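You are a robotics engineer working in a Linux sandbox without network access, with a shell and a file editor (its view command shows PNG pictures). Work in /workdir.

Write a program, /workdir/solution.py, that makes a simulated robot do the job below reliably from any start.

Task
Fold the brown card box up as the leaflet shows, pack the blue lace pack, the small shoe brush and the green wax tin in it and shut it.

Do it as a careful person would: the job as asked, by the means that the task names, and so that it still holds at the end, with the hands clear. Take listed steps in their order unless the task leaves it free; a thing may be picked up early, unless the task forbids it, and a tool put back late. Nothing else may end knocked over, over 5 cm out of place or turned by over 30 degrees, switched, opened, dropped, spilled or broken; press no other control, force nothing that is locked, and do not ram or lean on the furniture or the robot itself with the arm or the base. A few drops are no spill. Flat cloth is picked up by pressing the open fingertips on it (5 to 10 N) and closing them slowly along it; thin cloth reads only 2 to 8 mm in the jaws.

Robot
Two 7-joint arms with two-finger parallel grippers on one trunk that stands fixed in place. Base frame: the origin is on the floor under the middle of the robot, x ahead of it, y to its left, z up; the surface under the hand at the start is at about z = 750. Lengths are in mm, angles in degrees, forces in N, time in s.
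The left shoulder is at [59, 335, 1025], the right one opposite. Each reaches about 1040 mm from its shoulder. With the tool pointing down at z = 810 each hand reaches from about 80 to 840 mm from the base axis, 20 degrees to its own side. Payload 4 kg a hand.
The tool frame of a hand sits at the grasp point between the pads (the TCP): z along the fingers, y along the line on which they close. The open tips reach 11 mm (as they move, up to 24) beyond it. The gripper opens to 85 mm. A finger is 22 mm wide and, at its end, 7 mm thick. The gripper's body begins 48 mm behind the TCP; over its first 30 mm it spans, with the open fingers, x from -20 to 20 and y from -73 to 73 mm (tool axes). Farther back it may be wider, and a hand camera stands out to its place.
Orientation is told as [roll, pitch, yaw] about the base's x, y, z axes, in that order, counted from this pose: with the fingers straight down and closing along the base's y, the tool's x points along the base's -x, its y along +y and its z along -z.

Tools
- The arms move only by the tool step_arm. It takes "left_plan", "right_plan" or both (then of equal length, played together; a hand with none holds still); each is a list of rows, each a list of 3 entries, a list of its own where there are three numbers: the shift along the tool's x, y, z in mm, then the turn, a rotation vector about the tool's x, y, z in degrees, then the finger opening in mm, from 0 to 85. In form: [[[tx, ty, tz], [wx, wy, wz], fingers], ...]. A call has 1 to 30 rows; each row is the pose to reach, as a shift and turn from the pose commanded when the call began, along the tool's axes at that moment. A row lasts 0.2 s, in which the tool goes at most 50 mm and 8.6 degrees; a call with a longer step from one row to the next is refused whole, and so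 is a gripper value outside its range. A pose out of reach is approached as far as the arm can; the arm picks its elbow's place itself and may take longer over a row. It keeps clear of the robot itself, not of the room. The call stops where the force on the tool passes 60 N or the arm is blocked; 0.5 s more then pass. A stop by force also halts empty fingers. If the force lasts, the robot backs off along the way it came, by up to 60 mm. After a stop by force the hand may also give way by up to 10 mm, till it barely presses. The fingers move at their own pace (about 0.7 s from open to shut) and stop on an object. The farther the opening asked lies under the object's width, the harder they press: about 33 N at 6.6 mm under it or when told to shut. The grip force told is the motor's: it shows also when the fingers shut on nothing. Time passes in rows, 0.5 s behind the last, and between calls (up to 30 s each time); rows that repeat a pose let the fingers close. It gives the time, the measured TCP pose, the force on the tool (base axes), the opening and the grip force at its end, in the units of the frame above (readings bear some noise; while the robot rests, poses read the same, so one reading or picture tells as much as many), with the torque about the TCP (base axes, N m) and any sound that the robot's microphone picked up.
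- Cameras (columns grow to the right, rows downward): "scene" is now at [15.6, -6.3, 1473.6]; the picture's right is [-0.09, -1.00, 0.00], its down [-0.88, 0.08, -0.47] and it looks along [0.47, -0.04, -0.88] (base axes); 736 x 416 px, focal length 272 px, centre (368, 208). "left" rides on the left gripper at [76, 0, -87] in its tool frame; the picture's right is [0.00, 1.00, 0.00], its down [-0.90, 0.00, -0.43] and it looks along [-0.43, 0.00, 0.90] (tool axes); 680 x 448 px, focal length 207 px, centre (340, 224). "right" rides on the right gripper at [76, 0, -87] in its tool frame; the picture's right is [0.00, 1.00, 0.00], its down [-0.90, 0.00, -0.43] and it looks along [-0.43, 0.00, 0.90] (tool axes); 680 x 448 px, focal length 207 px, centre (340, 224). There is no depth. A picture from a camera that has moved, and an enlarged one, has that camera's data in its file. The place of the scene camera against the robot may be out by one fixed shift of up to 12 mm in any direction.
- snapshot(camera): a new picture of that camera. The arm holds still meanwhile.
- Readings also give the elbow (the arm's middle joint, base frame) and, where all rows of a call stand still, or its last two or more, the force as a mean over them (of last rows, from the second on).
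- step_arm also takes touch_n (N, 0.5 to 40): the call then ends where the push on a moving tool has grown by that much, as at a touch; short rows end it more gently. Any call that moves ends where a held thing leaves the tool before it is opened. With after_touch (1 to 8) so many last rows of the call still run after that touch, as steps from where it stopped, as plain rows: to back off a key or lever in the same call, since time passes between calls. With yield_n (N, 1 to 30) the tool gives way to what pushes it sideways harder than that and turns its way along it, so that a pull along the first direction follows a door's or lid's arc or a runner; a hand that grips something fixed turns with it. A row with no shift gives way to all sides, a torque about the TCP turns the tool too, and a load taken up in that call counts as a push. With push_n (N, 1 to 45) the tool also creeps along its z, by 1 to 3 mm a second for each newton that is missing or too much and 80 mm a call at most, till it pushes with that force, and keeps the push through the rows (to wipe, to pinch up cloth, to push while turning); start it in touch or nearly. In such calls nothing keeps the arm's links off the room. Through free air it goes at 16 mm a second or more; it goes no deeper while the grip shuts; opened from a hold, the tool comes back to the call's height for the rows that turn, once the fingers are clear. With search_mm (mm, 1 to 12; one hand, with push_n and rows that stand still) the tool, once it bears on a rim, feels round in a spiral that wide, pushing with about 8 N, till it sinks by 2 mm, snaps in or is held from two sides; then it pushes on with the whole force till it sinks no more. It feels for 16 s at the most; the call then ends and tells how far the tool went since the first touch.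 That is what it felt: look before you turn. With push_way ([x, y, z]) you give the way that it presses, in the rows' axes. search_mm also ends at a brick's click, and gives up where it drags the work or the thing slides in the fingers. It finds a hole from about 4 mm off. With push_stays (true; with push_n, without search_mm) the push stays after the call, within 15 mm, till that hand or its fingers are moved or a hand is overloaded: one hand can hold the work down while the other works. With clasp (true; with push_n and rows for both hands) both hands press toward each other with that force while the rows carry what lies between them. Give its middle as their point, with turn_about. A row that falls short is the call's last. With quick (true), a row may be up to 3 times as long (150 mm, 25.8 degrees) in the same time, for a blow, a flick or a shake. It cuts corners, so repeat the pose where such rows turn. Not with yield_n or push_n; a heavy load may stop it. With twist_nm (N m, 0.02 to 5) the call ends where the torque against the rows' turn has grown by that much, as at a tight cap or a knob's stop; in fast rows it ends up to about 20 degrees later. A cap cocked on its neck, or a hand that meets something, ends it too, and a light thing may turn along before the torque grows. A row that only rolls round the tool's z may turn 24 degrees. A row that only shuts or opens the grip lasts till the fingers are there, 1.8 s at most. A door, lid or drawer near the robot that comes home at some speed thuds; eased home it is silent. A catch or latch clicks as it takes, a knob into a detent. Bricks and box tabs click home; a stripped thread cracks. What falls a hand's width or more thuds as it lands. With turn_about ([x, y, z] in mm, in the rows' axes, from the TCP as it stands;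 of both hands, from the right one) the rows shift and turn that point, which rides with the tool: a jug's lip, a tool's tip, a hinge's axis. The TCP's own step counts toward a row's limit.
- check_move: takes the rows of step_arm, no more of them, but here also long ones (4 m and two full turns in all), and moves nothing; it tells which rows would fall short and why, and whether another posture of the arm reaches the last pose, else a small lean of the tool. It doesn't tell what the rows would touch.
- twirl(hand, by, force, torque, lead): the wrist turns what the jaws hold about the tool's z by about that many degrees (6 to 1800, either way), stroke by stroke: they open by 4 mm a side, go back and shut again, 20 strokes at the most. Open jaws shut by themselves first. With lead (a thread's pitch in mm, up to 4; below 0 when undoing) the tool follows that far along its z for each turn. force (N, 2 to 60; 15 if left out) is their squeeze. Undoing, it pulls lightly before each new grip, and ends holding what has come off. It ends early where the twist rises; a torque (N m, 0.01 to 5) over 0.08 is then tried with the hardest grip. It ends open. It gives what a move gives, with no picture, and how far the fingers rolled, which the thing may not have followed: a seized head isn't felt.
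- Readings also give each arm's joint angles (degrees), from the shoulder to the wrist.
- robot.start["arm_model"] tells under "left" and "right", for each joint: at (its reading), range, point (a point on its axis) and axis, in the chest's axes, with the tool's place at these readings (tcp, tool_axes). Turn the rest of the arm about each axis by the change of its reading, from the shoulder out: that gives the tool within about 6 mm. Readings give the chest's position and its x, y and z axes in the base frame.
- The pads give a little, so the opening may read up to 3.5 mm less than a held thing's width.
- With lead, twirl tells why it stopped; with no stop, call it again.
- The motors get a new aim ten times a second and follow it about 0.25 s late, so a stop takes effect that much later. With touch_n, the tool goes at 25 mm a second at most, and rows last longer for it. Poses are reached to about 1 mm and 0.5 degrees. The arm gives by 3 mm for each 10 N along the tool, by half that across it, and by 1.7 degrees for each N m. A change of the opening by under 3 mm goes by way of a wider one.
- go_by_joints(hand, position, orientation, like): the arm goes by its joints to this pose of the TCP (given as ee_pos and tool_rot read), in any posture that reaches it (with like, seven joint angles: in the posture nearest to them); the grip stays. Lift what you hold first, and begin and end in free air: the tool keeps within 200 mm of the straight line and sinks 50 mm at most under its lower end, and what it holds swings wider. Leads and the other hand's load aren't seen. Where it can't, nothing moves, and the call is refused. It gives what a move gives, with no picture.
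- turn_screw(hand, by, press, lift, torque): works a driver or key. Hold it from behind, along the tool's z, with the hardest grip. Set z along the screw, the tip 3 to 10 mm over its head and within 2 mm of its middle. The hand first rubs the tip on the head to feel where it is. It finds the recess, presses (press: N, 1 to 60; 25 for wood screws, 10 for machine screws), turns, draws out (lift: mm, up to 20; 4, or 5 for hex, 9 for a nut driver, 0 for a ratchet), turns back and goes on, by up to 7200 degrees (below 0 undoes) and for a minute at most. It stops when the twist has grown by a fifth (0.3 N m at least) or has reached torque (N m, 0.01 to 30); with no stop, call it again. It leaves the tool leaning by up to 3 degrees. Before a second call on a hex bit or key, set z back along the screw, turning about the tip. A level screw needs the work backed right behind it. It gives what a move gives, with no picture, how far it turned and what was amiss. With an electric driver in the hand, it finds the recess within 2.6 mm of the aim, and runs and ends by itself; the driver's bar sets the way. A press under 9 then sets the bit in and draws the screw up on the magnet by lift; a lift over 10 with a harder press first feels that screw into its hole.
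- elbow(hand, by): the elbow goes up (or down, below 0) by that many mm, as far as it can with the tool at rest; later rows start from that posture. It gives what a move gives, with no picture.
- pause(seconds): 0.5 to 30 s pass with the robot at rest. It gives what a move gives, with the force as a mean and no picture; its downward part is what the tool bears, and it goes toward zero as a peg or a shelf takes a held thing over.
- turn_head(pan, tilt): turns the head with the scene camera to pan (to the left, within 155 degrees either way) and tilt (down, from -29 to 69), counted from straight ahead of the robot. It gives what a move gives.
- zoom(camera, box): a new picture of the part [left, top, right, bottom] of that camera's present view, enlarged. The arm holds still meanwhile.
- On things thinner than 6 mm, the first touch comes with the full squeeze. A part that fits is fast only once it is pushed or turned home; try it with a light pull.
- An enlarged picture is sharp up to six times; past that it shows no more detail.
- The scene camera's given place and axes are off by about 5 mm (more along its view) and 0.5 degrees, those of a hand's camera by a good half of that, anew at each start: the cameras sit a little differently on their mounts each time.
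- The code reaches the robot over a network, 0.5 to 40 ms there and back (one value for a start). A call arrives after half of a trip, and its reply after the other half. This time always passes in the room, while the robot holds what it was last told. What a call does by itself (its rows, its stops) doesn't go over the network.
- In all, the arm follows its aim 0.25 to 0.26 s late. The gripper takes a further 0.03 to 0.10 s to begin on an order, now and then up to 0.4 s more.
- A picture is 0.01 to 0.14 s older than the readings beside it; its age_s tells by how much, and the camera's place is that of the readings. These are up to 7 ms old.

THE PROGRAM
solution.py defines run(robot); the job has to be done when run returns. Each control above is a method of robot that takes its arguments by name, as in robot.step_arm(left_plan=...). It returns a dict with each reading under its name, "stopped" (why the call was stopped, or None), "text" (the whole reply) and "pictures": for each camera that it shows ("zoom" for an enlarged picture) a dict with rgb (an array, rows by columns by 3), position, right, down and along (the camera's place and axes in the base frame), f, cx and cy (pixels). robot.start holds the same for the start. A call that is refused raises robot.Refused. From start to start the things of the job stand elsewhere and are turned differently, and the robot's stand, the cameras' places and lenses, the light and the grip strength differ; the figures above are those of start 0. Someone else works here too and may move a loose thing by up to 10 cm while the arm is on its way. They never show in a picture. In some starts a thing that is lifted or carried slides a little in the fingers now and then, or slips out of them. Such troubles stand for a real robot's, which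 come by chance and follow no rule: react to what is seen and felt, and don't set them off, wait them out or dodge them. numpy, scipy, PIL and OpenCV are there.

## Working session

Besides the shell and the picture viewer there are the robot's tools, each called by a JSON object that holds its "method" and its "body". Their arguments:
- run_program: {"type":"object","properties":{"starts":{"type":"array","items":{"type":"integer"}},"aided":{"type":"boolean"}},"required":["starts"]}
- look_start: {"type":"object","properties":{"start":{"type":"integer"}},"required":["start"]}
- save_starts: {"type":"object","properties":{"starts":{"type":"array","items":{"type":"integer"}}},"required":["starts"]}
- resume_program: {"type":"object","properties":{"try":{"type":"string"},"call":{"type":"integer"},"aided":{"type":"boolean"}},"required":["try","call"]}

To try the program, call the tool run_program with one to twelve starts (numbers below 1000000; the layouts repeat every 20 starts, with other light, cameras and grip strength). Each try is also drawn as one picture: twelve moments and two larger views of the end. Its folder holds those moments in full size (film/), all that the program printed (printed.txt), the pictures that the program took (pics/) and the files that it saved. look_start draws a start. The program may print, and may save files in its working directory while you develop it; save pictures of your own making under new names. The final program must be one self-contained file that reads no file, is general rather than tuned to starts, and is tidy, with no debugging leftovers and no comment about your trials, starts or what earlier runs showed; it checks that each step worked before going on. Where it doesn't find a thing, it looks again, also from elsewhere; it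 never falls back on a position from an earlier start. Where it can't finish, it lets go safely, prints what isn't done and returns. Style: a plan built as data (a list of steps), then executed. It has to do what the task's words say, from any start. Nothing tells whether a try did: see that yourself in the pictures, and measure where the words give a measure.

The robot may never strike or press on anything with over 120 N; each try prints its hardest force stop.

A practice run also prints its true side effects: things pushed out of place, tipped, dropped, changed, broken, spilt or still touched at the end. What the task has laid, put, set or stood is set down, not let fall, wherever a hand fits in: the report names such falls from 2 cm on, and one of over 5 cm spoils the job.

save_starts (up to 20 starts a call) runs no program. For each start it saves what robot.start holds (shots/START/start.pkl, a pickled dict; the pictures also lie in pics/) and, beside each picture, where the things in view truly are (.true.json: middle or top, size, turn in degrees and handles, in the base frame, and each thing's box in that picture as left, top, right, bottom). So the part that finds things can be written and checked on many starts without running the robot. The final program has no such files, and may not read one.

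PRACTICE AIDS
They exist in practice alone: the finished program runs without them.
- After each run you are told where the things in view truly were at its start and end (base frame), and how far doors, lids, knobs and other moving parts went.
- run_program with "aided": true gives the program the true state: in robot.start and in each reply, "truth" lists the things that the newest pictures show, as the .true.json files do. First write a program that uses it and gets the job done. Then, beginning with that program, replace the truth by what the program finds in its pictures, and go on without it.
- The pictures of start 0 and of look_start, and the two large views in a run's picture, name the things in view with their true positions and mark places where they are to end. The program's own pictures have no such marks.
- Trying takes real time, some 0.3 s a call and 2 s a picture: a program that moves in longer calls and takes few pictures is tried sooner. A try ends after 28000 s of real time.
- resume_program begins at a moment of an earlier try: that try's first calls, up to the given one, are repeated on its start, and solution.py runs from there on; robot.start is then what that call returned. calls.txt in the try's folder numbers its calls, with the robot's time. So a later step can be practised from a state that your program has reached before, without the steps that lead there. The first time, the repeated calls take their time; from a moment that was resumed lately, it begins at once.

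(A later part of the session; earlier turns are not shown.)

```bash
cd /workdir/dev; cat src/e_steps.py
```

```text
# ---------------------------------------------------------------------------------- holds

SLOT_AXES = leaning(-90, 35, 270)
SLOT_LINE = 71.0


def at_slots(b, z, width):
    """The right hand with the lower corners of its pads over the two slots."""
    return pose((0, b, z), SLOT_AXES, width, fingertip(max(width, 58), x=-11))


def leave_slots(job, hand):
    loose = job.aimed(hand).opened(66)
    job.go(**{hand: [loose, loose.backed(1), loose.backed(1), loose.backed(6).shifted(z=8)]},
           step=4)
    job.go(**{hand: loose.backed(20).shifted(z=40)})


def grip_slots(job):
    """The right hand pinches the strip of floor between the slots, to lift the blank by it."""
    for nudge in (0, 1.5, -1.5):
        for _ in range(3):
            job.hover('right', at_slots(SLOT_LINE, 60, 72))
            fit = fit_box([job.eyes.snapshot('right')], job.box, job.folds)
            if fit.agreement > 0.75 and fit.place.distance(job.box) < 8:
                job.box = fit.place
                break
            job.park('right')
            job.look()
        b = SLOT_LINE + nudge
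        job.hover('right', at_slots(b, 8, 72))
        job.go(right=at_slots(b, -4, 72), step=2, touch=3)
        job.go(right=[at_slots(b, 0, width) for width in (68, 63, 58, 50)], rest=3)
        if 56 < job.arms.width('right') < 61:
            job.go(right=at_slots(b, 0.8, 50))
            job.hold('right', 'slots', leave_slots, least_width=54)
            return
        leave_slots(job, 'right')
    raise Trouble('the fingers do not catch in the slots')


def at_side(angle, width, out=0.0):
    """The right hand across the far side, near its crease."""
    c, s = cos_sin(angle)
    rising = vec(c, 0, s)
    body = math.cos(math.radians(25)) * rising - math.sin(math.radians(25)) * Y
    return pose(vec(86.5, -35, 1.5) + 15 * rising + out * body, pointing(-body, Y), width)


def leave_side(job, hand):
    held = job.aimed(hand)
    job.go(**{hand: [held.opened(10), held.opened(20), held.opened(20).backed(80)]})


def grip_side(job):
    job.take_stance(RIGHT_FOR_SIDES)
    job.hover('right', [at_side(82, 34, out=90), at_side(82, 34, out=55)])
    job.go(right=at_side(82, 34), step=20, rest=1)
    job.go(right=[at_side(82, width) for width in (24, 14, 0)], rest=2)
    job.hold('right', 'side', leave_side, least_width=1.5)
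    if not 1.5 < job.arms.width('right') < 6:
        raise Trouble('the far side is not between the fingers')


def at_wall(width, z=12.0):
    """The left hand across the finished front wall."""
    return pose((-6, 73.3, z), leaning(180), width)


def leave_wall(job, hand):
    loose = job.aimed(hand).opened(28)
    job.go(**{hand: [loose, loose, loose.backed(75)]}, step=25)


def grip_wall(job):
    job.take_stance(LEFT_FOR_WALLS)
    job.hover('left', at_wall(30, z=67))
    job.go(left=[at_wall(30), at_wall(18), at_wall(0)], step=20, rest=2)
    job.hold('left', 'wall', leave_wall, least_width=6)
    if not 6 < job.arms.width('left') < 14:
        raise Trouble('the front wall is not between the fingers')


def leave_floor(job, hand):
    job.go(**{hand: [job.aimed(hand).shifted(z=z) for z in (13, 105)]})


def press_floor(job, hand):
    """A hand holds the box down on its floor with shut fingers."""
    b, axes = (-35, SLOT_AXES) if hand == 'right' else (50, leaning(0, 15, 90))

    def over(gap):
        return bearing_on(vec(0, b, CARD), UP, axes, gap)

    job.release(hand)
    job.hover(hand, [over(90), over(14), over(4)])
    job.go(**{hand: over(-10 if hand == 'right' else -12)}, step=4)
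    job.hold(hand, 'floor', leave_floor)
    if job.arms.force(hand)[2] < 8:
        raise Trouble('the fingers do not bear on the floor')


GRIPS = {'slots': ('right', grip_slots, 6), 'side': ('right', grip_side, 0),
         'wall': ('left', grip_wall, 0)}


def bring_box(job, goal, grip, near_enough=6):
    """Takes hold of the box in the given way, unless it is held so, and brings it to the goal."""
    hand, take, lift = GRIPS[grip]
    if job.holding(hand) != grip:
        job.release(hand)
        take(job)
    if job.box.distance(goal) < near_enough and abs(job.box.turn_to(goal)) < near_enough / 3:
        return
    held = at_wall(0) if grip == 'wall' else job.aimed(hand)
    way = [held.shifted(z=lift).in_base(place).in_frame(goal)
           for place in [job.box] + job.clearest_path(goal)]
    job.arms.go(goal, **{hand: way + [held]}, step=18, turn=3.5)
    job.box = goal
    job.look()
    if job.box.distance(goal) > 12 or abs(job.box.turn_to(goal)) > 5:
        raise Trouble('the box did not follow the hand')


def keep_in_place(job, goal, grip):
    """Looks at the box, and brings it back if it has got far from where there is room to work."""
    job.park(*HANDS)
    job.look()
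    if job.box.distance(goal) > 25 or abs(job.box.turn_to(goal)) > 9:
        bring_box(job, goal, grip)
        job.park(*HANDS)
        job.look()


# ---------------------------------------------------------------------------------- surveying

def survey(job):
    """Finds the blank, the leaflet and the loose things."""
    job.arms.swing('right', pose((420, -380, 190), leaning(-90, 10, 270)).in_base(ROOM),
                   RIGHT_FOR_SIDES.joints)
    job.stances['right'] = RIGHT_FOR_SIDES
    job.arms.swing('left', lookout(20).in_base(ROOM), (0, 20, -15, 95, 5, 68, 150))
    job.stances['left'] = LEFT_FOR_SIDES
    job.eyes.face_table()
    job.leaflet = leaflet_foot(job.eyes.overview)
    job.box = find_blank(job)
    job.see_loose_things()


def lookout(yaw):
    """Where the left hand hides nothing from the scene camera."""
    return pose((400, 350, 250), leaning(yaw))


def find_blank(job):
    """Searches the table for the flat blank, with the scene camera and then with a hand's."""
    for post in (None, (380, -120, 260), (420, 40, 260)):
        if post:
            job.arms.go(ROOM, right=pose(post, leaning(0), 85))
        view = job.eyes.snapshot('right' if post else 'scene')
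        guess = search_box(view, FLAT, Place(420, -70, 0), 240, range(-90, 91, 4))
        if not post:
            view = job.eyes.zoom_on_box(guess, FLAT, margin=40)
        fit = fit_box([view], guess, FLAT, cameras=[view.camera], reaches=(25, 14, 7, 3))
        if fit.agreement > 0.7:
            return fit.place
    raise Trouble('the blank is not to be seen')


def calibrate(job):
    """Learns how the cameras sit, from pictures of the blank with the hand turned both ways."""
    eyes = job.eyes
    job.park('right')
    job.box = find_blank(job)
    job.park('right')
    views = [eyes.zoom_on_box(job.box, FLAT)]
    x, y = min(job.box.x, 470), job.box.y - 70
    for way in ([(30, 0)], [(0, -90), (-30, -180)]):
        job.arms.go(ROOM, right=[pose((x + ahead, y, 190), leaning(yaw), 85) for ahead, yaw in way],
                    step=45, rest=1)
        views.append(eyes.snapshot('right'))
    job.hover('right', at_slots(SLOT_LINE, 60, 72))
    views.append(eyes.snapshot('right'))
    before, after = (fit_box([view], job.box, FLAT)
                     for view in (views[0], eyes.zoom_on_box(job.box, FLAT)))
    if after.agreement < 0.6 or after.place.distance(before.place) > 3:
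        raise Trouble('the blank has moved')
    fit = fit_box(views, job.box, FLAT, cameras=[eyes.cameras['scene'], eyes.cameras['right']],
                  reaches=(25, 14, 7, 3, 2))
    if fit.agreement < 0.75:
        raise Trouble('the cameras do not agree')
    job.box = fit.place
    job.leaflet = leaflet_foot(eyes.overview)


# ---------------------------------------------------------------------------------- sides and ears

def sides_place(job, raising=None):
    """Room for the work on the sides, or for the hand that gets under one of them."""
    return job.work_place(ahead={FAR: 215, NEAR: 168, None: 180}[raising], beside=250)


def ramp(s, lean, skew):
    """Axes of the left hand with its fingers' narrow face as a ramp under a side, and its foot."""
    (c, sine), (ck, sk) = cos_sin(lean), cos_sin(skew)
    face = vec(-s * c, 0, sine)
    return pointing(-vec(s * sine * ck, sk, c * ck), s * face), (11 * s, 0, SHUT_TIP[2])


def raise_side(job, s):
    """The right hand tips the blank so that the left gets under a side's rim and raises it."""
    job.park('left')
    bring_box(job, sides_place(job, s), 'slots')
    held = job.aimed('right')
    lean = 27
    axes, foot = ramp(s, lean, 32 if s == FAR else 8)
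    pivot = vec(-s * (88 if job.folds[SIDE[-s]] > 20 else 134.5), 0, 0)
    full_tip = math.degrees(math.asin(33 / (145 + abs(pivot[0]))))

    def under(angle, tip=0.0, out=0.0):
        (c, sine), (cr, sr) = cos_sin(angle), cos_sin(max(angle, 90 - lean))
        point = vec(s * (86.5 + 1.5 * sine + 48 * c - 18 * cr + out), 52,
                    1.5 - 1.5 * c + 48 * sine - 18 * sr)
        return pose(pivot + turned(Y, -s * tip) @ (point - pivot), axes, 0, foot)

    job.go(left=under(0, full_tip, out=20).shifted(b=60, z=90),
           right=held.swung(Y, -s * full_tip, pivot))
    job.hover('left', under(0, full_tip, out=16).shifted(z=30))
    job.go(left=[under(0, full_tip, out=14), under(0, full_tip, out=2)], step=20, rest=1)
    angles = (4, 8, 12, 16, 20, 25, 30, 35, 40, 45, 52, 60, 68, 76, 84, 92, 100)
    tips = np.interp(angles, (0, 38), (full_tip, 0))
    job.go(left=[under(angle, tip, out=-3) for angle, tip in zip(angles, tips)],
           right=[held.swung(Y, -s * tip, pivot).shifted(z=-6 * min(1, angle / 45))
                  for angle, tip in zip(angles, tips)], rest=4)
    job.go(left=[under(80), under(60), under(45), under(45, out=18),
                 under(45, out=28).shifted(b=40, z=90)], step=25)
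    job.go(left=LEFT_FOR_SIDES.waiting, right=held, step=45)


def side_raised(job, s):
    job.park('left')
    job.look({SIDE[s]: (-4, 60)})
    job.expect(20, SIDE[s])


def over_bend(job, s):
    """The left hand lays a side far over the floor and holds it there, so that it takes a set."""
    axes, _ = ramp(s, 20, 30) if s == FAR else ramp(s, 18, 12)

    def on(angle, gap=0.0):
        c, sine = cos_sin(angle)
        radius = np.interp(angle, (90, 135), (22, 34))
        point = vec(s * (86.5 + radius * c), 38 if s == FAR else 30, 1.5 + radius * sine)
        return bearing_on(point, vec(s * sine, 0, -c), axes, gap + CARD / 2)

    job.hover('left', [on(90, 44).shifted(b=40, z=90), on(90, 40).shifted(z=25)])
    job.go(left=on(90, 38))
    job.go(left=[on(angle) for angle in (90, *np.linspace(100, 165, 9))], step=12)
    job.arms.pause(6)
    job.go(left=[*map(on, (140, 120, 105, 90)), on(90, 14), on(90, 20).shifted(z=80)], step=20)
    job.go(left=pose((0, 130, 110), leaning()))


def stand_sides(job):
    if job.holding('right') == 'slots':
        bring_box(job, sides_place(job), 'slots')
    keep_in_place(job, sides_place(job), 'slots')
    press_floor(job, 'right')
    for s in (FAR, NEAR):
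        if job.folds[SIDE[s]] < 77:
            over_bend(job, s)


def sides_stand(job):
    job.park(*HANDS)
    job.look({**dict.fromkeys(SIDE.values(), (40, 110)), **dict.fromkeys(EAR.values(), (-56, 10))})
    job.expect(77, *SIDE.values())


def fold_ear(job, hand, s, end):
    """A hand sweeps an ear in, well past square, since it springs back by half."""
    c, sine = cos_sin(88)
    rising, inward, onward = vec(s * c, 0, sine), vec(-s * sine, 0, c), end * Y
    axes = leaning(0 if end == FRONT else -5, 8, 40 * end)

    def on(angle, gap=0.0):
        c, sine = cos_sin(angle)
        point = (vec(s * 86.5, 74 * end, 1.5) + 21 * rising
                 + (43 if end == FRONT else 38) * (c * onward + sine * inward))
        return bearing_on(point, sine * onward - c * inward, axes, gap + CARD / 2)

    start = min(-20, job.folds[EAR[s, end]] - 2)
    job.hover(hand, on(start, 14).shifted(z=70))
    job.go(**{hand: [on(start, 12), *map(on, np.linspace(start, 160, 15))]})
    job.arms.pause(2)
    job.go(**{hand: [*map(on, np.linspace(140, 62, 5)), on(62, 4).shifted(z=75),
                     pose((0, 130 * end, 105), axes)]})


def fold_ears(job, end):
    worker, holder = ('left', 'right') if end == FRONT else ('right', 'left')
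    keep_in_place(job, sides_place(job), 'side')
    press_floor(job, holder)
    job.go(**{worker: pose((0, 140 * end, 130), leaning(0 if end == FRONT else -30))}, step=45)
    for s in (NEAR, FAR):
        if job.folds[EAR[s, end]] < 70:
            fold_ear(job, worker, s, end)


def ears_in(job, end):
    job.park(*HANDS)
    job.look({EAR[s, end]: (-56, 120) for s in (NEAR, FAR)})
    job.expect(70, EAR[NEAR, end], EAR[FAR, end])


# ---------------------------------------------------------------------------------- the walls

def under_end(end, length, angle, a=0.0, out=0.0):
    """Shut fingers, leaning outward, under the rim of a strip that turns about a wall's crease."""
    (c, s), (cr, sr) = cos_sin(angle), cos_sin(max(angle, 50))
    point = (a, end * (76.5 + 1.5 * s + length * c - 16 * cr + out),
             1.5 - 1.5 * c + length * s - 16 * sr)
    return pose(point, leaning(180, 40, 90 * end), 0, (0, 6.5 * end, SHUT_TIP[2]))


def rolling(angle, a, width=None):
    """One finger behind the upright front wall, the other on the inner wall as it comes over."""
    lean = np.interp(angle, (0, 60, 110, 150), (35, 27, 20, 0))
    (c, s), (ct, st) = cos_sin(angle), cos_sin(min(97, 0.85 * angle))
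    radius = np.interp(angle, (60, 120), (33, 42))
    b, z = vec(76.5, 49.3) + 7 * vec(-st, ct) + radius * vec(-s, c) + 1.5 * vec(c, s)
    thickness = 6.5 * np.clip((80 + lean - angle) / 20, 0, 1)
    if width is None:
        width = min(52, (80 - b) / cos_sin(lean)[0] - thickness)
    return pose((a, b, z), leaning(180, lean, 90), width,
                fingertip(width, y=width / 2 + thickness))


def pinching(gap, width, lean=0.0, z=8.0):
    """The outer finger on the front wall's foot and the inner one a gap away."""
    return pose((0, 78, z), leaning(180, lean, 90), width, fingertip(gap, y=-gap / 2))


def raise_front(job):
    """The right hand lifts the box by its far side, and the left raises the front strip."""
    def lifted(angle):
        return 23 * max(0, 1 - angle / 20)

    def holding(angle):
        share = lifted(angle) / 23
        return (at_side(89 - 5 * share, 0).swung(X, 4.2 * share, vec(0, -306, 0))
                .shifted(z=6 * share - 4))

    def room(a):
        beside = [abs(point[0] - a) for point in map(job.box.from_base, job.loose_points())
                  if point[1] < 250]
        return min([35] + beside)

    a = max((50, 20, -10, -40), key=room)
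    job.hover('left', under_end(FRONT, 105, 0, a, out=40).shifted(z=110))
    job.go(left=[under_end(FRONT, 105, 0, a, out=25).shifted(z=60),
                 under_end(FRONT, 105, 0, a, out=18).shifted(z=23)], right=holding(0), step=15)
    angles = (0, 4, 8, 12, 16, 20, 25, 30, 38, 46, 54, 62, 70, 78)
    job.go(left=[under_end(FRONT, 105, angle, a).shifted(z=lifted(angle)) for angle in angles],
           right=[holding(angle) for angle in angles])
< truncated lines 368-468 >
    hinge, up, inward = lid_frame(lid)
    if s:
        return hinge + 82.5 * s * X + 103 * up, s * X, inward, up
    return hinge + 30 * X + 143.1 * up, up, inward, X


def forking(s, lid, angle, width, out=0.0):
    """The right hand with a wing or the flap between its fingers."""
    crease, outward, inward, along = wing_crease(s, lid)
    (c, sine), (ct, st) = cos_sin(angle), cos_sin(12 if s else 74)
    rim = c * outward + sine * inward
    body = ct * along + st * rim
    return pose(crease + (23 if s else 16) * rim + out * body,
                pointing(-body, s * rim if s else along), width, fingertip(width))


def squeezing(s, lid, angle, out=0.0, back=0.0):
    """One finger behind the lid, the other on the wing, round the outside of their crease."""
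    crease, outward, inward, along = wing_crease(s, lid)
    c, sine = cos_sin(angle)
    across, ahead = 28 * c + 1.5 * sine, 28 * sine - 1.5 * c
    body = math.cos(math.radians(18)) * along + math.sin(math.radians(18)) * outward
    on_wing = crease + across * outward + ahead * inward
    on_lid = crease + min(-14, across) * outward - 1.5 * inward
    on_lid += along * ((on_wing - on_lid) @ body) / (along @ body)
    gap = np.linalg.norm(on_wing - on_lid)
    side = np.cross(on_lid - on_wing, body)
    open_way = (across - min(-14, across)) * inward - (ahead + 1.5) * outward
    return pose((on_wing + on_lid) / 2 + out * body - back * inward,
                pointing(-body, -s * np.sign(side @ open_way) * side), gap,
                fingertip(gap, x=-11 * s))


def bend_in(job, s):
    """Takes a wing or the flap between the fingers and turns it in past square."""
    rest = lid_at_rest(job)
    raised = vec(74, 6) if s else vec(24, 0)

    def lid(share):
        return rest + min(1, share) * (raised - rest)

    job.hover('right', forking(s, rest, 0, 70, out=100 if s else 60))
    job.go(right=forking(s, rest, 0, 70), step=25)
    job.go(right=[forking(s, rest, 0, width) for width in (50, 30, 15, 0)], rest=1)
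    if not 1.5 < job.arms.width('right') < 6:
        raise Trouble('the card is not between the fingers')
    job.go(right=[forking(s, lid(angle / 60), angle, 0) for angle in range(7, 106, 7)], rest=3)
    job.go(right=[forking(s, lid((angle - 56) / 49), angle, 0) for angle in range(98, 55, -7)])
    job.go(right=[forking(s, rest, 56, width) for width in (12, 24)], rest=1)
    job.go(right=forking(s, rest, 56, 24, out=95 if s else 50))


def squeeze_wing(job, s):
    """Squeezes a bent wing flat onto the raised lid, twice, so that it stays square."""
    rest, raised = lid_at_rest(job), vec(88, 6)
    rising = [rest + share * (raised - rest) for share in np.linspace(0, 1, 6)]
    job.hover('right', squeezing(s, rest, 35, out=100, back=25))
    job.go(right=squeezing(s, rest, 35, back=25))
    job.go(right=[squeezing(s, lid, 35) for lid in rising], step=20)
    job.go(right=[squeezing(s, raised, angle) for angle in np.linspace(35, 110, 10)])
    for _ in range(2):
        job.go(right=[squeezing(s, raised, angle) for angle in (122, 134, 145, 157, 168)])
        job.arms.pause(2)
        job.go(right=[squeezing(s, raised, angle) for angle in (150, 135, 120)])
    job.go(right=[squeezing(s, raised, angle) for angle in (105, 90, 80)])
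    job.go(right=[squeezing(s, lid, 80) for lid in rising[-2::-1]]
           + [squeezing(s, rest, 80, back=12), squeezing(s, rest, 80, out=100, back=12)])


def hold_for_lid(job, s):
    job.park('right')
    job.look()
    bring_box(job, lid_place(job, s), 'wall', near_enough=12)
    job.go(left=at_wall(0, z=5))


def fold_wing(job, s):
    hold_for_lid(job, s)
    if job.folds[WING[s]] < 30:
        bend_in(job, s)
    squeeze_wing(job, s)


def wing_in(job, s):
    job.park('right')
    job.look({WING[s]: (-30, 130)})
    job.expect(80, WING[s])


def fold_flap(job):
    hold_for_lid(job, FAR)
    bend_in(job, 0)


def flap_in(job):
    job.park('right')
    job.look({'flap': (-30, 120)})
    job.expect(35, 'flap')


# ---------------------------------------------------------------------------------- packing

def over_item(item, place, bottom, width):
    """The left hand round an item whose underside is at that height."""
    return pose((place.x, place.y, bottom + 9), leaning(place.yaw), width, fingertip(item.width))


def grip_yaw(job, item, place):
    """Across a long item; for the tin, the way that leaves the fingers most room."""
    if item is not TIN:
        return 180 + wrap(place.yaw, 180)
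    others = np.vstack([job.box.to_base(at_height(RIMS['floor'][0], 0)),
                        at_height(job.leaflet, TABLE), *job.loose_points(but=item)])

    def room(yaw):
        fingers = place._replace(yaw=yaw).to_base([(0, -45, 0), (0, 45, 0)])
        return min(40, np.linalg.norm(others[:, None] - fingers, axis=2).min())

    return max((180, 160, 200, 135, 225, 110, 250, 90), key=room)


def seek(job, item):
    """Where an item lies and on what height: first by the scene camera, then by the hand's."""
    job.arms.go(ROOM, left=lookout(180), step=45)
    job.look()
    job.see_loose_things()
    if item in job.loose:
        return job.loose[item], 0.0
    packed = job.see_packed(item)
    if item in packed:
        return Place(*job.box.to_base((*packed[item][:2], 0))[:2],
                     job.box.yaw + packed[item].yaw), CARD
    for post in ((330, 260, 230), (520, 260, 230), (job.box.x - 60, job.box.y + 130, 230)):
        job.arms.go(ROOM, left=pose(post, leaning(180), 85), step=45)
        score, place = find_item(job.eyes.snapshot('left'), item, 0, *TABLE_AREA)
        if score > item.sure:
            return place, 0.0
    raise Trouble(f'the {item.name} is not to be seen')


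def pick_up(job, item):
    """Grips the item where it lies; returns that place and the height of its underside."""
    arms = job.arms
    place, ground = seek(job, item)
    opening = item.width + (14 if ground else 26)
    for _ in range(3):
        place = place._replace(yaw=grip_yaw(job, item, place))
        arms.go(ROOM, left=over_item(item, place, 100, opening), step=45, rest=1)
        arms.settle('left')
        centre = vec(place.x, place.y)
        reach = 25 if ground else 125
        score, seen = find_item(job.eyes.snapshot('left'), item, ground,
                                centre - reach, centre + reach)
        if score < (0.25 if ground else 0.7 * item.sure):
            raise Trouble(f'the {item.name} is no longer there')
        moved, place = seen.distance(place) > 15, seen._replace(
            yaw=place.yaw + (0 if item is TIN else wrap(seen.yaw - place.yaw, 180)))
        if not moved:
            break
    arms.go(ROOM, left=over_item(item, place, 55 if ground else 30, opening))
    if arms.go(ROOM, left=over_item(item, place, ground, opening), step=5, touch=6):
        raise Trouble(f'the fingers met something on the way down to the {item.name}')
    arms.go(ROOM, left=[over_item(item, place, ground, item.width + more) for more in (8, -8)],
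            rest=2)
    if abs(arms.width('left') - item.width + 1) > 4:
        raise Trouble(f'the {item.name} is not between the fingers')
    arms.least_width['left'] = item.width - 5
    return place, ground


def set_down(job, item, place, ground):
    """Lowers the held item till it touches; lets go only if that is on the ground meant."""
    arms = job.arms
    arms.go(ROOM, left=over_item(item, place, ground - 4, item.width - 8), step=5, touch=5)
    now = arms.aim['left'].in_frame(ROOM)
    if now.point[2] - over_item(item, place, ground, 0).point[2] > 11:
        return False
    del arms.least_width['left']
    loose = now.opened(item.width + 10)
    arms.go(ROOM, left=loose, rest=2)
    arms.go(ROOM, left=[loose.shifted(z=25), loose.shifted(z=110)], step=25)
    return True


def pack(job, item):
    """Carries an item low to the box, lifts it over the front wall and sets it down inside."""
    job.take_stance(LEFT_FOR_WALLS)
    job.park('right')
    job.release('left')
    source, ground = pick_up(job, item)

    def beside_box(b):
        return Place(*job.box.to_base((item.spot.x, b, 0))[:2], 180 + job.box.yaw)

    def held(place, bottom):
        return over_item(item, place, bottom, item.width - 8)

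    spot = beside_box(item.spot.y)
    clear = source._replace(x=min(source.x, job.leaflet_at(spot.y, source.y + 60) - 90))
    if job.box.sees(source).y > 135:
        way = [held(source, 30), held(clear, 30), held(beside_box(135), 30),
               held(beside_box(125), 64), held(spot, 64)]
    else:
        way = [held(source, 64), held(clear, 64), held(spot, 64)]
    job.arms.go(ROOM, left=way)
    if not set_down(job, item, spot, CARD):
        job.arms.go(ROOM, left=way[::-1])
        set_down(job, item, source, ground)
        raise Trouble(f'the {item.name} met something on the way into the box')


def lies_well(item, place):
    """Clear of where the wings and the flap come in, and of the other things' spots."""
    a, b, _ = place.to_base(at_height(footprint(item), 0)).T
    inside = np.abs(a).max() < 78 and -66 < b.min() and b.max() < 58
    return inside and (item is ITEMS[-1] or place.distance(item.spot) < 10)


def packed(job, *items):
    job.arms.go(ROOM, left=lookout(180), step=45)
    job.look()
    seen = job.see_packed(*items)
    for item in items:
        if item not in seen or not lies_well(item, seen[item]):
            raise Trouble(f'the {item.name} does not lie in its place in the box')


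# ---------------------------------------------------------------------------------- shutting

def behind_lid(angle, radius, gap=0.0):
    """The right hand's upper finger on the lid's outside; the lower backs the back wall."""
    wall = min(90, angle - 5)
    hinge, up, inward = lid_frame((wall, angle - wall))
    point = hinge + radius * up - 1.5 * inward
    run = point[1] + 78
    lean = 55 if run < 30 or radius > 46 else math.degrees(math.acos(min(1, run / 54)))
    axes = leaning(180, lean, 270)
    bulge = (vec((0, 0, 0), (0, -6.5, 0), (0, -13, -8)) @ axes.T @ inward).max()
    return pose(point - (gap + bulge) * inward, axes, 54, fingertip(54, y=-27))


def on_wall_top(z):
    return pose((0, 73.5, 51 + z), leaning(180, 45, 90), 0, (0, -6.5, SHUT_TIP[2]))


def on_flap(angle, fold, radius=20, gap=0.0):
    """The left hand's lower finger on the flap's outside."""
    hinge, up, inward = lid_frame((90, angle - 90))
    c, s = cos_sin(fold)
    point = (hinge + 143.1 * up + radius * (c * up + s * inward)
             + (1.5 + gap) * (s * up - c * inward))
    return pose(point, leaning(180, 40, 90), 27, fingertip(27, y=-13.5))


def on_lid(angle, lean=12, width=44):
    """The left hand's upper finger on top of the lid."""
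    hinge, up, inward = lid_frame((90, angle - 90))
    return pose(hinge + 126 * up - 1.5 * inward, leaning(180, lean, 90), width,
                fingertip(width, y=width / 2))


def shut(job):
    """The right hand brings the lid over; the left tucks the flap in and pushes the lid home."""
    keep_in_place(job, lid_place(job), 'wall')
    rest = lid_at_rest(job).sum() + 1
    job.take_stance(LEFT_FOR_LID)
    job.hover('right', [behind_lid(rest, 175, gap=40), behind_lid(rest, 122, gap=12)])
    job.hover('left', [on_wall_top(50), on_wall_top(8)])
    job.go(left=on_wall_top(-8), step=4)
    if job.arms.force('left')[2] < 5:
        raise Trouble('the fingers do not bear on the front wall')
    job.go(right=[behind_lid(angle, 122) for angle in np.linspace(rest + 5, 120, 13)])
    job.go(right=[behind_lid(120, radius) for radius in (100, 80, 60, 42)]
           + [behind_lid(angle, 42) for angle in (126, 132, 138, 144)], step=20)
    job.go(left=[on_wall_top(3), on_wall_top(14).backed(40), on_flap(144, 40, radius=60, gap=30),
                 on_flap(144, 48, gap=14)])
    course = [*zip(np.linspace(144, 152, 8), np.linspace(53, 118, 8)),
              *((angle, 118) for angle in (156, 160, 163, 166, 169))]
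    for part in (course[:8], course[8:]):
        job.go(left=[on_flap(angle, fold) for angle, fold in part],
               right=[behind_lid(angle, 42) for angle, _ in part])
    job.go(left=[on_lid(169, lean, width)
                 for lean, width in ((34, 28), (26, 32), (18, 38), (12, 44))])
    angles = (172, 175, 178, 180)
    job.go(left=[on_lid(angle) for angle in angles],
           right=[behind_lid(angle - 1, 42) for angle in angles], step=15)
    job.arms.pause(4)
    job.go(right=[job.aimed('right').backed(distance) for distance in (5, 12, 90)], step=12)
    job.go(left=[on_lid(180).shifted(z=z) for z in (3, 10, 60)], step=8)
    job.folds.update({'back wall': 90, 'lid': 90, 'flap': 90, **dict.fromkeys(WING.values(), 90)})


def stays_shut(job):
    job.park(*HANDS)
    job.arms.pause(3)
    job.look({'lid': (0, 100)})
    if lid_at_rest(job).sum() < 174:
        raise Trouble('the lid stands open')


# ---------------------------------------------------------------------------------- the plan

Step = namedtuple('Step', 'name act check arguments')
TRIES = 4


def make_plan():
    plan = [Step('find the blank and the things', survey, None, ()),
            Step('align the cameras', calibrate, None, ())]
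    plan += [Step(f'raise the {SIDE[s]}', raise_side, side_raised, (s,)) for s in (FAR, NEAR)]
    plan += [Step('stand the sides upright', stand_sides, sides_stand, ()),
             Step('fold the front ears in', fold_ears, ears_in, (FRONT,)),
             Step('fold the back ears in', fold_ears, ears_in, (BACK,)),
             Step('roll the front wall over into its slots', build_front, front_locked, ()),
             Step('raise the back wall', raise_back, back_raised, ())]
    plan += [Step(f'fold the {WING[s]} in', fold_wing, wing_in, (s,)) for s in (NEAR, FAR)]
    plan += [Step('fold the flap in', fold_flap, flap_in, ())]
    plan += [Step(f'pack the {item.name}', pack, packed, (item,)) for item in ITEMS]
    plan += [Step('shut the lid', shut, stays_shut, ())]
    return plan


def attempt(job, step, action):
    """Tells whether the action went well; if not, the hands let go and draw back."""
    try:
        action(job, *step.arguments)
        return True
    except Trouble as trouble:
        print(f'Trying to {step.name}: {trouble}.')
    try:
        job.let_go()
    except Trouble as trouble:
        print(f'Drawing the hands back: {trouble}.')
    return False


def carry_out(job, step):
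    """Tries a step until it has worked, which its check decides if it has one."""
    for _ in range(TRIES):
        done = attempt(job, step, step.act)
        if attempt(job, step, step.check) if step.check else done:
            return True
    return False


def run(robot):
    job = Job(robot)
    plan = make_plan()
    for index, step in enumerate(plan):
        if not carry_out(job, step):
            print('Not done:', '; '.join(step.name for step in plan[index:]) + '.')
            return
    print('The box is folded, packed and shut.')
```

```bash
cd /workdir/dev; sed -n 365,472p src/e_steps.py; cat debug.py; cat build.sh sum.sh resume.sh
```

```text
    angles = (0, 4, 8, 12, 16, 20, 25, 30, 38, 46, 54, 62, 70, 78)
    job.go(left=[under_end(FRONT, 105, angle, a).shifted(z=lifted(angle)) for angle in angles],
           right=[holding(angle) for angle in angles])


def roll_front(job):
    """Rolls the inner wall over the ears and down to the floor."""
    job.go(left=[rolling(0, 30, width=20)] + [rolling(angle, 20) for angle in (10, 20, 30)])
    job.go(left=[rolling(angle, 10) for angle in range(40, 91, 10)])
    job.go(left=[rolling(angle, 0) for angle in (100, 110, 120, 130, 140, 146, 152)])


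def pinch_front(job):
    """Pinches the inner wall upright; rocking the hand frees its tabs from the floor."""
    arms = job.arms
    for gap in (26, 22, 18, 14, 10):
        job.go(left=pinching(max(gap, arms.width('left') - 5), gap - 5), rest=1)
    for _ in range(3):
        if arms.width('left') < 10.5:
            break
        for lean in (4, 8, 12, 0):
            job.go(left=pinching(arms.width('left'), 0, lean), rest=1)
    job.go(left=pinching(10, 26), rest=2)
    job.go(left=pinching(10, 26, z=75), step=20)


def press_tabs(job):
    """Presses on the wall's top until both tabs have clicked into their slots."""
    for a in (0, 40, -40):
        if job.arms.clicks >= 2:
            return
        above = pose((a, 71.5, 66), leaning(180))
        job.go(left=above, rest=3)
        job.go(left=above.shifted(z=-27), step=4, rest=2)
        job.go(left=above, step=15)


def build_front(job):
    job.take_stance(LEFT_FOR_WALLS)
    job.park(*HANDS)
    job.look()
    bring_box(job, sides_place(job), 'side', near_enough=25)
    for stage in (raise_front, roll_front, pinch_front, press_tabs):
        stage(job)


def front_locked(job):
    job.park(*HANDS)
    if job.arms.clicks < 2:
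        job.look({'front wall': (0, 100), 'wall top': (0, 90), 'inner wall': (0, 110)})
        raise Trouble('the tabs did not click')
    job.folds.update({'front wall': 90, 'wall top': 81, 'inner wall': 99,
                      **dict.fromkeys([*SIDE.values(), EAR[FAR, FRONT], EAR[NEAR, FRONT]], 90)})
    job.look()


def lid_place(job, s=FAR):
    """Room for the work on the lid; the near wing is reached better with the box farther off."""
    if s == NEAR:
        return job.work_place(105, 135, (-130, -70), x_most=480, yaw=4)
    return job.work_place(157, 135, (-130, -70))


def raise_back(job):
    """The left hand tips the box by its front wall, and the right raises the back wall and lid."""
    def holding(angle):
        share = max(0, 1 - angle / 12)
        return at_wall(0).swung(X, -5.5 * share, vec(0, 78, 0)).shifted(z=5 * share - 4)

    def under(angle, out=0.0):
        return under_end(BACK, 229, angle, out=out).shifted(z=23 * max(0, 1 - angle / 12))

    bring_box(job, lid_place(job, NEAR), 'wall')
    job.take_stance(RIGHT_FOR_LID)
    job.hover('right', under(0, out=25).shifted(z=67))
    job.go(left=holding(0), right=[under(0, out=25).shifted(z=37), under(0, out=20)], step=20)
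    angles = (0, 3, 6, 9, 12, 16, 22, 30, 40, 50, 60, 70, 80, 88, 96, 104)
    job.go(left=[holding(angle) for angle in angles], right=[under(angle) for angle in angles],
           step=45)
    job.arms.pause(2)
    job.go(right=[*map(under, (90, 75, 60, 48)), under(48, out=25),
                  under(48, out=25).shifted(z=70)])


def back_raised(job):
    job.park('right')
    job.look({'back wall': (0, 90)})
    job.expect(25, 'back wall')


# ---------------------------------------------------------------------------------- wings and flap

def lid_frame(lid):
    """The lid's crease, the way up along it and its inward normal, given both angles behind it."""
    (c, s), (cl, sl) = cos_sin(lid[0]), cos_sin(lid[0] + lid[1])
    return vec(0, -76.5 - 47.7 * c, 1.5 + 47.7 * s), vec(0, -cl, sl), vec(0, sl, cl)


def lid_at_rest(job):
    return vec(job.folds['back wall'], job.folds['lid'])


def wing_crease(s, lid):
    """A point on a wing's crease, or with s = 0 the flap's; the ways out, in and along it."""
    hinge, up, inward = lid_frame(lid)
    if s:
        return hinge + 82.5 * s * X + 103 * up, s * X, inward, up
    return hinge + 30 * X + 143.1 * up, up, inward, X


# ======== development logging only ========
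import sys as _sys, time as _time, traceback as _tb
_log=open('log.txt','w')
_print=print
def log(*a): _print(*a,file=_log,flush=True)
def _f(v,n=0): return '['+' '.join('%.*f'%(n,x) for x in v)+']'
_SH={'back wall':'BW','far side':'SF','near side':'SN','far back ear':'EbF','near back ear':'EbN','far front ear':'EfF','near front ear':'EfN','front wall':'FW','wall top':'WT','inner wall':'IW','lid':'LID','flap':'FL','far wing':'WF','near wing':'WN'}
_TN={k:'brown card box '+{'flap':'lid flap','far wing':'left lid wing','near wing':'right lid wing'}.get(k,k.replace('far','left').replace('near','right')) for k in _SH}
class D: T={}; fresh={}; n=0; job=None; ey=0; fm=0; shots=False
_call=Arms.call
def _c(s,name,**k):
    D.n+=1; t0=s.reading['time']; r=_call(s,name,**k)
    if name=='go_by_joints' and r['time']-t0>9: log('     slow swing:',r['text'][:200].replace('\n',' '))
    if 'truth' in r and r.get('pictures'): D.fresh={t['name']:t for t in r['truth']}; D.T.update(D.fresh)
    if r.get('stopped'): log('     stopped:',r['stopped'][:110])
    for l in re.findall(r'heard: .*',r.get('text','')): log('     '+l)
    if name in('step_arm','go_by_joints'):
        D.ey=max(D.ey,r['left_elbow'][1]); D.fm=max(D.fm,*(np.linalg.norm(r[h+'_wrist_force']) for h in HANDS))
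        b=D.job.box or ROOM; f=_sys._getframe(1)
        while f.f_code.co_name in('play','go','hover','swing','<lambda>'): f=f.f_back
        o=''
        for h in HANDS:
            if h+'_plan' in k or k.get('hand')==h or h in D.job.holds:
                o+=' %s%s F%s w%.1f'%(h[0].upper(),_f(s.measured(h).in_frame(b).tip),_f(s.force(h)@b.axes),s.width(h))
        log('   #%d %s t=%.0f%s e%.0f'%(D.n,f.f_code.co_name,r['time'],o,r['left_elbow'][1]),(_f(r[k['hand']+'_joint angles']) if 'hand' in k else ''))
    return r
Arms.call=_c
def _true_box():
    b=D.fresh.get('brown card box')
    return b and Place(b['centre'][0],b['centre'][1],wrap(b['yaw']-180))
def _state(job,tag,names=()):
    t=_true_box(); A={k:D.fresh[v]['now'] for k,v in _TN.items() if v in D.fresh}
    log('  @%d %s box%s err%s |'%(D.n,tag,_f(job.box),t and _f(job.box.sees(t),1)),' '.join('%s=%.0f/%s'%(_SH[k],job.folds[k],'%.0f'%A[k] if k in A else '?') for k in _SH if k in names or (k in A and abs(A[k]-job.folds[k])>4)))
    import json; json.dump({'box':list(job.box),'folds':job.folds,'true':A,'truebox':t and list(t),'mount':job.eyes.cameras['scene'].mount.tolist(),'names':dict(names),'items':{i.name:D.fresh.get(i.name) for i in ITEMS}},open('look_%03d.json'%D.n,'w'))
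_fit=fit_box
def fit_box(*a,**k):
    D.fit=_fit(*a,**k); c=_sys._getframe(1).f_code.co_name
    if c!='read_box': log('     fit',c,'a%.2f'%D.fit.agreement,_f(D.fit.place,1),_true_box() and _f(D.fit.place.sees(_true_box()),1),*[_f(m.mount,1) for m in k.get('cameras',())])
    return D.fit
_look=Job.look
def _l(job,r=None):
    t=_time.process_time()
    try: _look(job,r)
    finally: _state(job,'look a%.2f %.1fs'%(D.fit.agreement,_time.process_time()-t),r or {})
Job.look=_l
_find=find_item
def find_item(view,item,*a):
    sc,p=_find(view,item,*a); t=D.T.get(item.name)
    log('     item',item.name[:5],'g%d s%.2f'%(a[0],sc),_f(p),t and _f((t['centre'][0]-p.x,t['centre'][1]-p.y,t['centre'][2]-750,wrap(t['yaw']-p.yaw,180)*(item is not TIN)))); return sc,p
Job.find_item=find_item
_co=carry_out
def carry_out(job,step):
    D.job=job; D.ey=D.fm=0; log('==',step.name,'#%d'%D.n); _dump(job,step)
    try: ok=_co(job,step)
    except Exception: log(_tb.format_exc()); raise
    log('== %s: %s t=%.0f elbow %.0f force %.0f'%('ok' if ok else 'FAILED',step.name,job.arms.reading['time'],D.ey,D.fm),'L',_f(job.arms.reading['left_joint angles']),'R',_f(job.arms.reading['right_joint angles'])); return ok
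_print=print
def print(*a,**k):
    if 'file' not in k: log('  !!',*a)
    _print(*a,**k)

_ST={'LEFT_FOR_SIDES':LEFT_FOR_SIDES,'LEFT_FOR_WALLS':LEFT_FOR_WALLS,'LEFT_FOR_LID':LEFT_FOR_LID,'RIGHT_FOR_SIDES':RIGHT_FOR_SIDES,'RIGHT_FOR_LID':RIGHT_FOR_LID}
def _dump(job,step):
    import json
    if not job.box: return
    json.dump({'step':step.name,'n':D.n,'box':list(job.box),'folds':job.folds,'loose':{i.name:list(p) for i,p in job.loose.items()},'leaflet':job.leaflet.tolist(),
      'stances':{h:[k for k,v in _ST.items() if v is st][0] for h,st in job.stances.items()},'holds':{h:[v[0],v[1].__name__] for h,v in job.holds.items()},
      'least':job.arms.least_width,'clicks':job.arms.clicks,'aim':{h:[p.point.tolist(),p.axes.tolist(),float(p.width)] for h,p in job.arms.aim.items()},
      'cams':{k:[c.mount.tolist(),c.green and [float(x) for x in c.green]] for k,c in job.eyes.cameras.items()}},open('state_%03d.json'%D.n,'w'))
def restore(robot,S):
    job=Job(robot); D.job=job; D.n=S['n']; job.box=Place(*S['box']); job.folds=S['folds']; job.loose={i:Place(*S['loose'][i.name]) for i in ITEMS if i.name in S['loose']}
    job.leaflet=np.array(S['leaflet']); job.stances={h:_ST[k] for h,k in S['stances'].items()}; job.holds={h:(v[0],globals()[v[1]]) for h,v in S['holds'].items()}
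    job.arms.least_width=S['least']; job.arms.clicks=S['clicks']; job.arms.aim={h:Pose(np.array(p[0]),np.array(p[1]),p[2]) for h,p in S['aim'].items()}
    for k,(m,g) in S['cams'].items(): job.eyes.cameras[k].mount=np.array(m); job.eyes.cameras[k].green=g and tuple(g)
    job.eyes.overview=job.eyes.snapshot('scene'); return job
def go_on(robot,S,count=99):
    job=restore(robot,S); plan=make_plan(); k=[p.name for p in plan].index(S['step'])
    for step in plan[k:k+count]:
        if not carry_out(job,step): break
    return job
#!/bin/bash
# build.sh [extra files]: solution.py = src/* + extras (debug only)
cd /workdir/dev; cat src/*.py "$@" > ../solution.py; python3 -m py_compile ../solution.py && wc -l ../solution.py
#!/bin/bash
# sum.sh NNN : troubles and outcome of each start of a batch
cd /workdir/runs; for d in $1_start*; do echo "--- $d $(grep -c '^== ok' $d/log.txt) ok, $(grep -E '^== (ok|FAIL)' $d/log.txt | tail -1 | cut -c1-60) elbow $(grep -oE 'elbow [0-9]+' $d/log.txt | cut -d' ' -f2 | sort -n | tail -1) force $(grep -oE 'force [0-9]+' $d/log.txt | cut -d' ' -f2 | sort -n | tail -1)"; grep -E "!!|Traceback|Error|stopped|heard" $d/log.txt | grep -vE "changed by as much|click, click|is folded" | cut -c1-130 | uniq -c; done
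#!/bin/bash
# resume.sh RUNDIR CALL [count] [extra.py]: solution.py that goes on from that step start
cd /workdir/dev; f=$(printf "../runs/%s/state_%03d.json" $1 $2)
{ echo "import json as _j; STATE=_j.loads('''$(cat $f)''')"; echo "def run(robot): go_on(robot,STATE,${3:-99})"; } > /tmp/_res.py; ./build.sh debug.py /tmp/_res.py $4
```

```bash
cd /workdir/dev; cat tv.py; ls ../runs | tail -30
```

```text
import sys,time,glob,json,re; sys.path.insert(0,'/workdir/dev')
from vis import load,montage
from PIL import Image
exec(open('/workdir/dev/src/a_geom.py').read()); exec(open('/workdir/dev/src/b_sight.py').read())
def truth(n):
    T={t['name']:t for t in json.load(open('/workdir/shots/%d/pics/000_scene.true.json'%(n%20)))['things']}
    for c in ('left','right'):
        for t in json.load(open('/workdir/shots/%d/pics/000_%s.true.json'%(n%20,c)))['things']: T.setdefault(t['name'],t)
    return T
def truebox(n):
    "least squares over the rounded panel middles"
    T=truth(n); b=T['brown card box']; yaw=wrap(b['yaw']-180)
    M={'':(0,0),' back wall':(0,-100.8),' front wall':(0,100.8),' left side':(110.5,0),' right side':(-110.5,0)}
    P=[(M[k],T['brown card box'+k]['centre'][:2]) for k in M if 'brown card box'+k in T]
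    V={' back wall':(0,-76.5),' front wall':(0,76.5),' left side':(86.5,0),' right side':(-86.5,0)}
    P+=[(V[k],T['brown card box'+k]['pivot'][:2]) for k in V if 'brown card box'+k in T]
    A=at_height(np.array([p[0] for p in P]),0); B=np.array([p[1] for p in P])
    r=least_squares(lambda v:(Place(*v).to_base(A)[:,:2]-B).ravel(),[b['centre'][0],b['centre'][1],yaw]); return Place(*r.x)
def draw(view,rgb,fit,k=2):
    im=cv2.resize(rgb,None,fx=k,fy=k,interpolation=cv2.INTER_CUBIC)
    marks,normals=outline_marks(view,fit.place,fit.angles); px=view.project(rim_points(marks,fit.place,fit.angles)); off=find_edges(view,px,normals,3,2+3/view.mm_per_pixel(fit.place.to_base((0,0,0))))
    for p,o in zip(px,off): cv2.circle(im,tuple(np.round(((p+.5)*k-.5)*16).astype(int).tolist()),20,(255,0,0) if not np.isfinite(o) else (0,255,255) if abs(o)<1 else (255,255,0),-1,cv2.LINE_AA,4)
    return im
def f1(v): return ' '.join('%6.2f'%x for x in v)
import os
def looks(rundir):
    "list of (record, picture file) for each logged look"
    calls=[l.split() for l in open(rundir+'/calls.txt')]
    zc=[int(c[0]) for c in calls if c[3]=='zoom']; zf=sorted(glob.glob(rundir+'/pics/*_zoom.png'),key=lambda f:int(os.path.basename(f).split('_')[0]))
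    off=len(zc)-len(zf); M=dict(zip(zc[off:],zf)); out=[]
    for f in sorted(glob.glob(rundir+'/look_*.json')):
        r=json.load(open(f)); n=int(f[-8:-5]); r['n']=n; r['dir']=rundir
        if n in M: out.append((r,M[n]))
    return out
_G={}
def view_of(r,f,mount=True):
    cam=Camera((9,0.5))
    if r['dir'] not in _G:
        g=sorted(glob.glob(r['dir']+'/pics/*_scene.png')); View(load(g[min(1,len(g)-1)]),cam); _G[r['dir']]=cam.green
    cam.green=_G[r['dir']]
    if mount: cam.mount=np.array(r['mount'])
    p=load(f); return View(p,cam),p['rgb']
def grid(ims,cols,out='/workdir/tmp/m1.png',scale=1):
    h=max(i.shape[0] for i in ims); w=max(i.shape[1] for i in ims); W=np.zeros((h*((len(ims)+cols-1)//cols),w*cols,3),np.uint8)
    for k,i in enumerate(ims):
        if i.ndim==2: i=np.repeat(i[...,None],3,2)
        W[(k//cols)*h:(k//cols)*h+i.shape[0],(k%cols)*w:(k%cols)*w+i.shape[1]]=i
    if scale!=1: W=cv2.resize(W,None,fx=scale,fy=scale,interpolation=cv2.INTER_AREA)
    Image.fromarray(W).save(out)
028_start0
029_start0
030_start0
031_start0
032_start104
032_start108
032_start112
032_start113
032_start117
032_start119
033_start120
033_start121
033_start122
033_start130
033_start133
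033_start139
034_start130
035_start140
035_start141
035_start142
035_start143
035_start144
035_start145
035_start146
035_start147
035_start148
035_start149
035_start150
035_start151
036_start140
```

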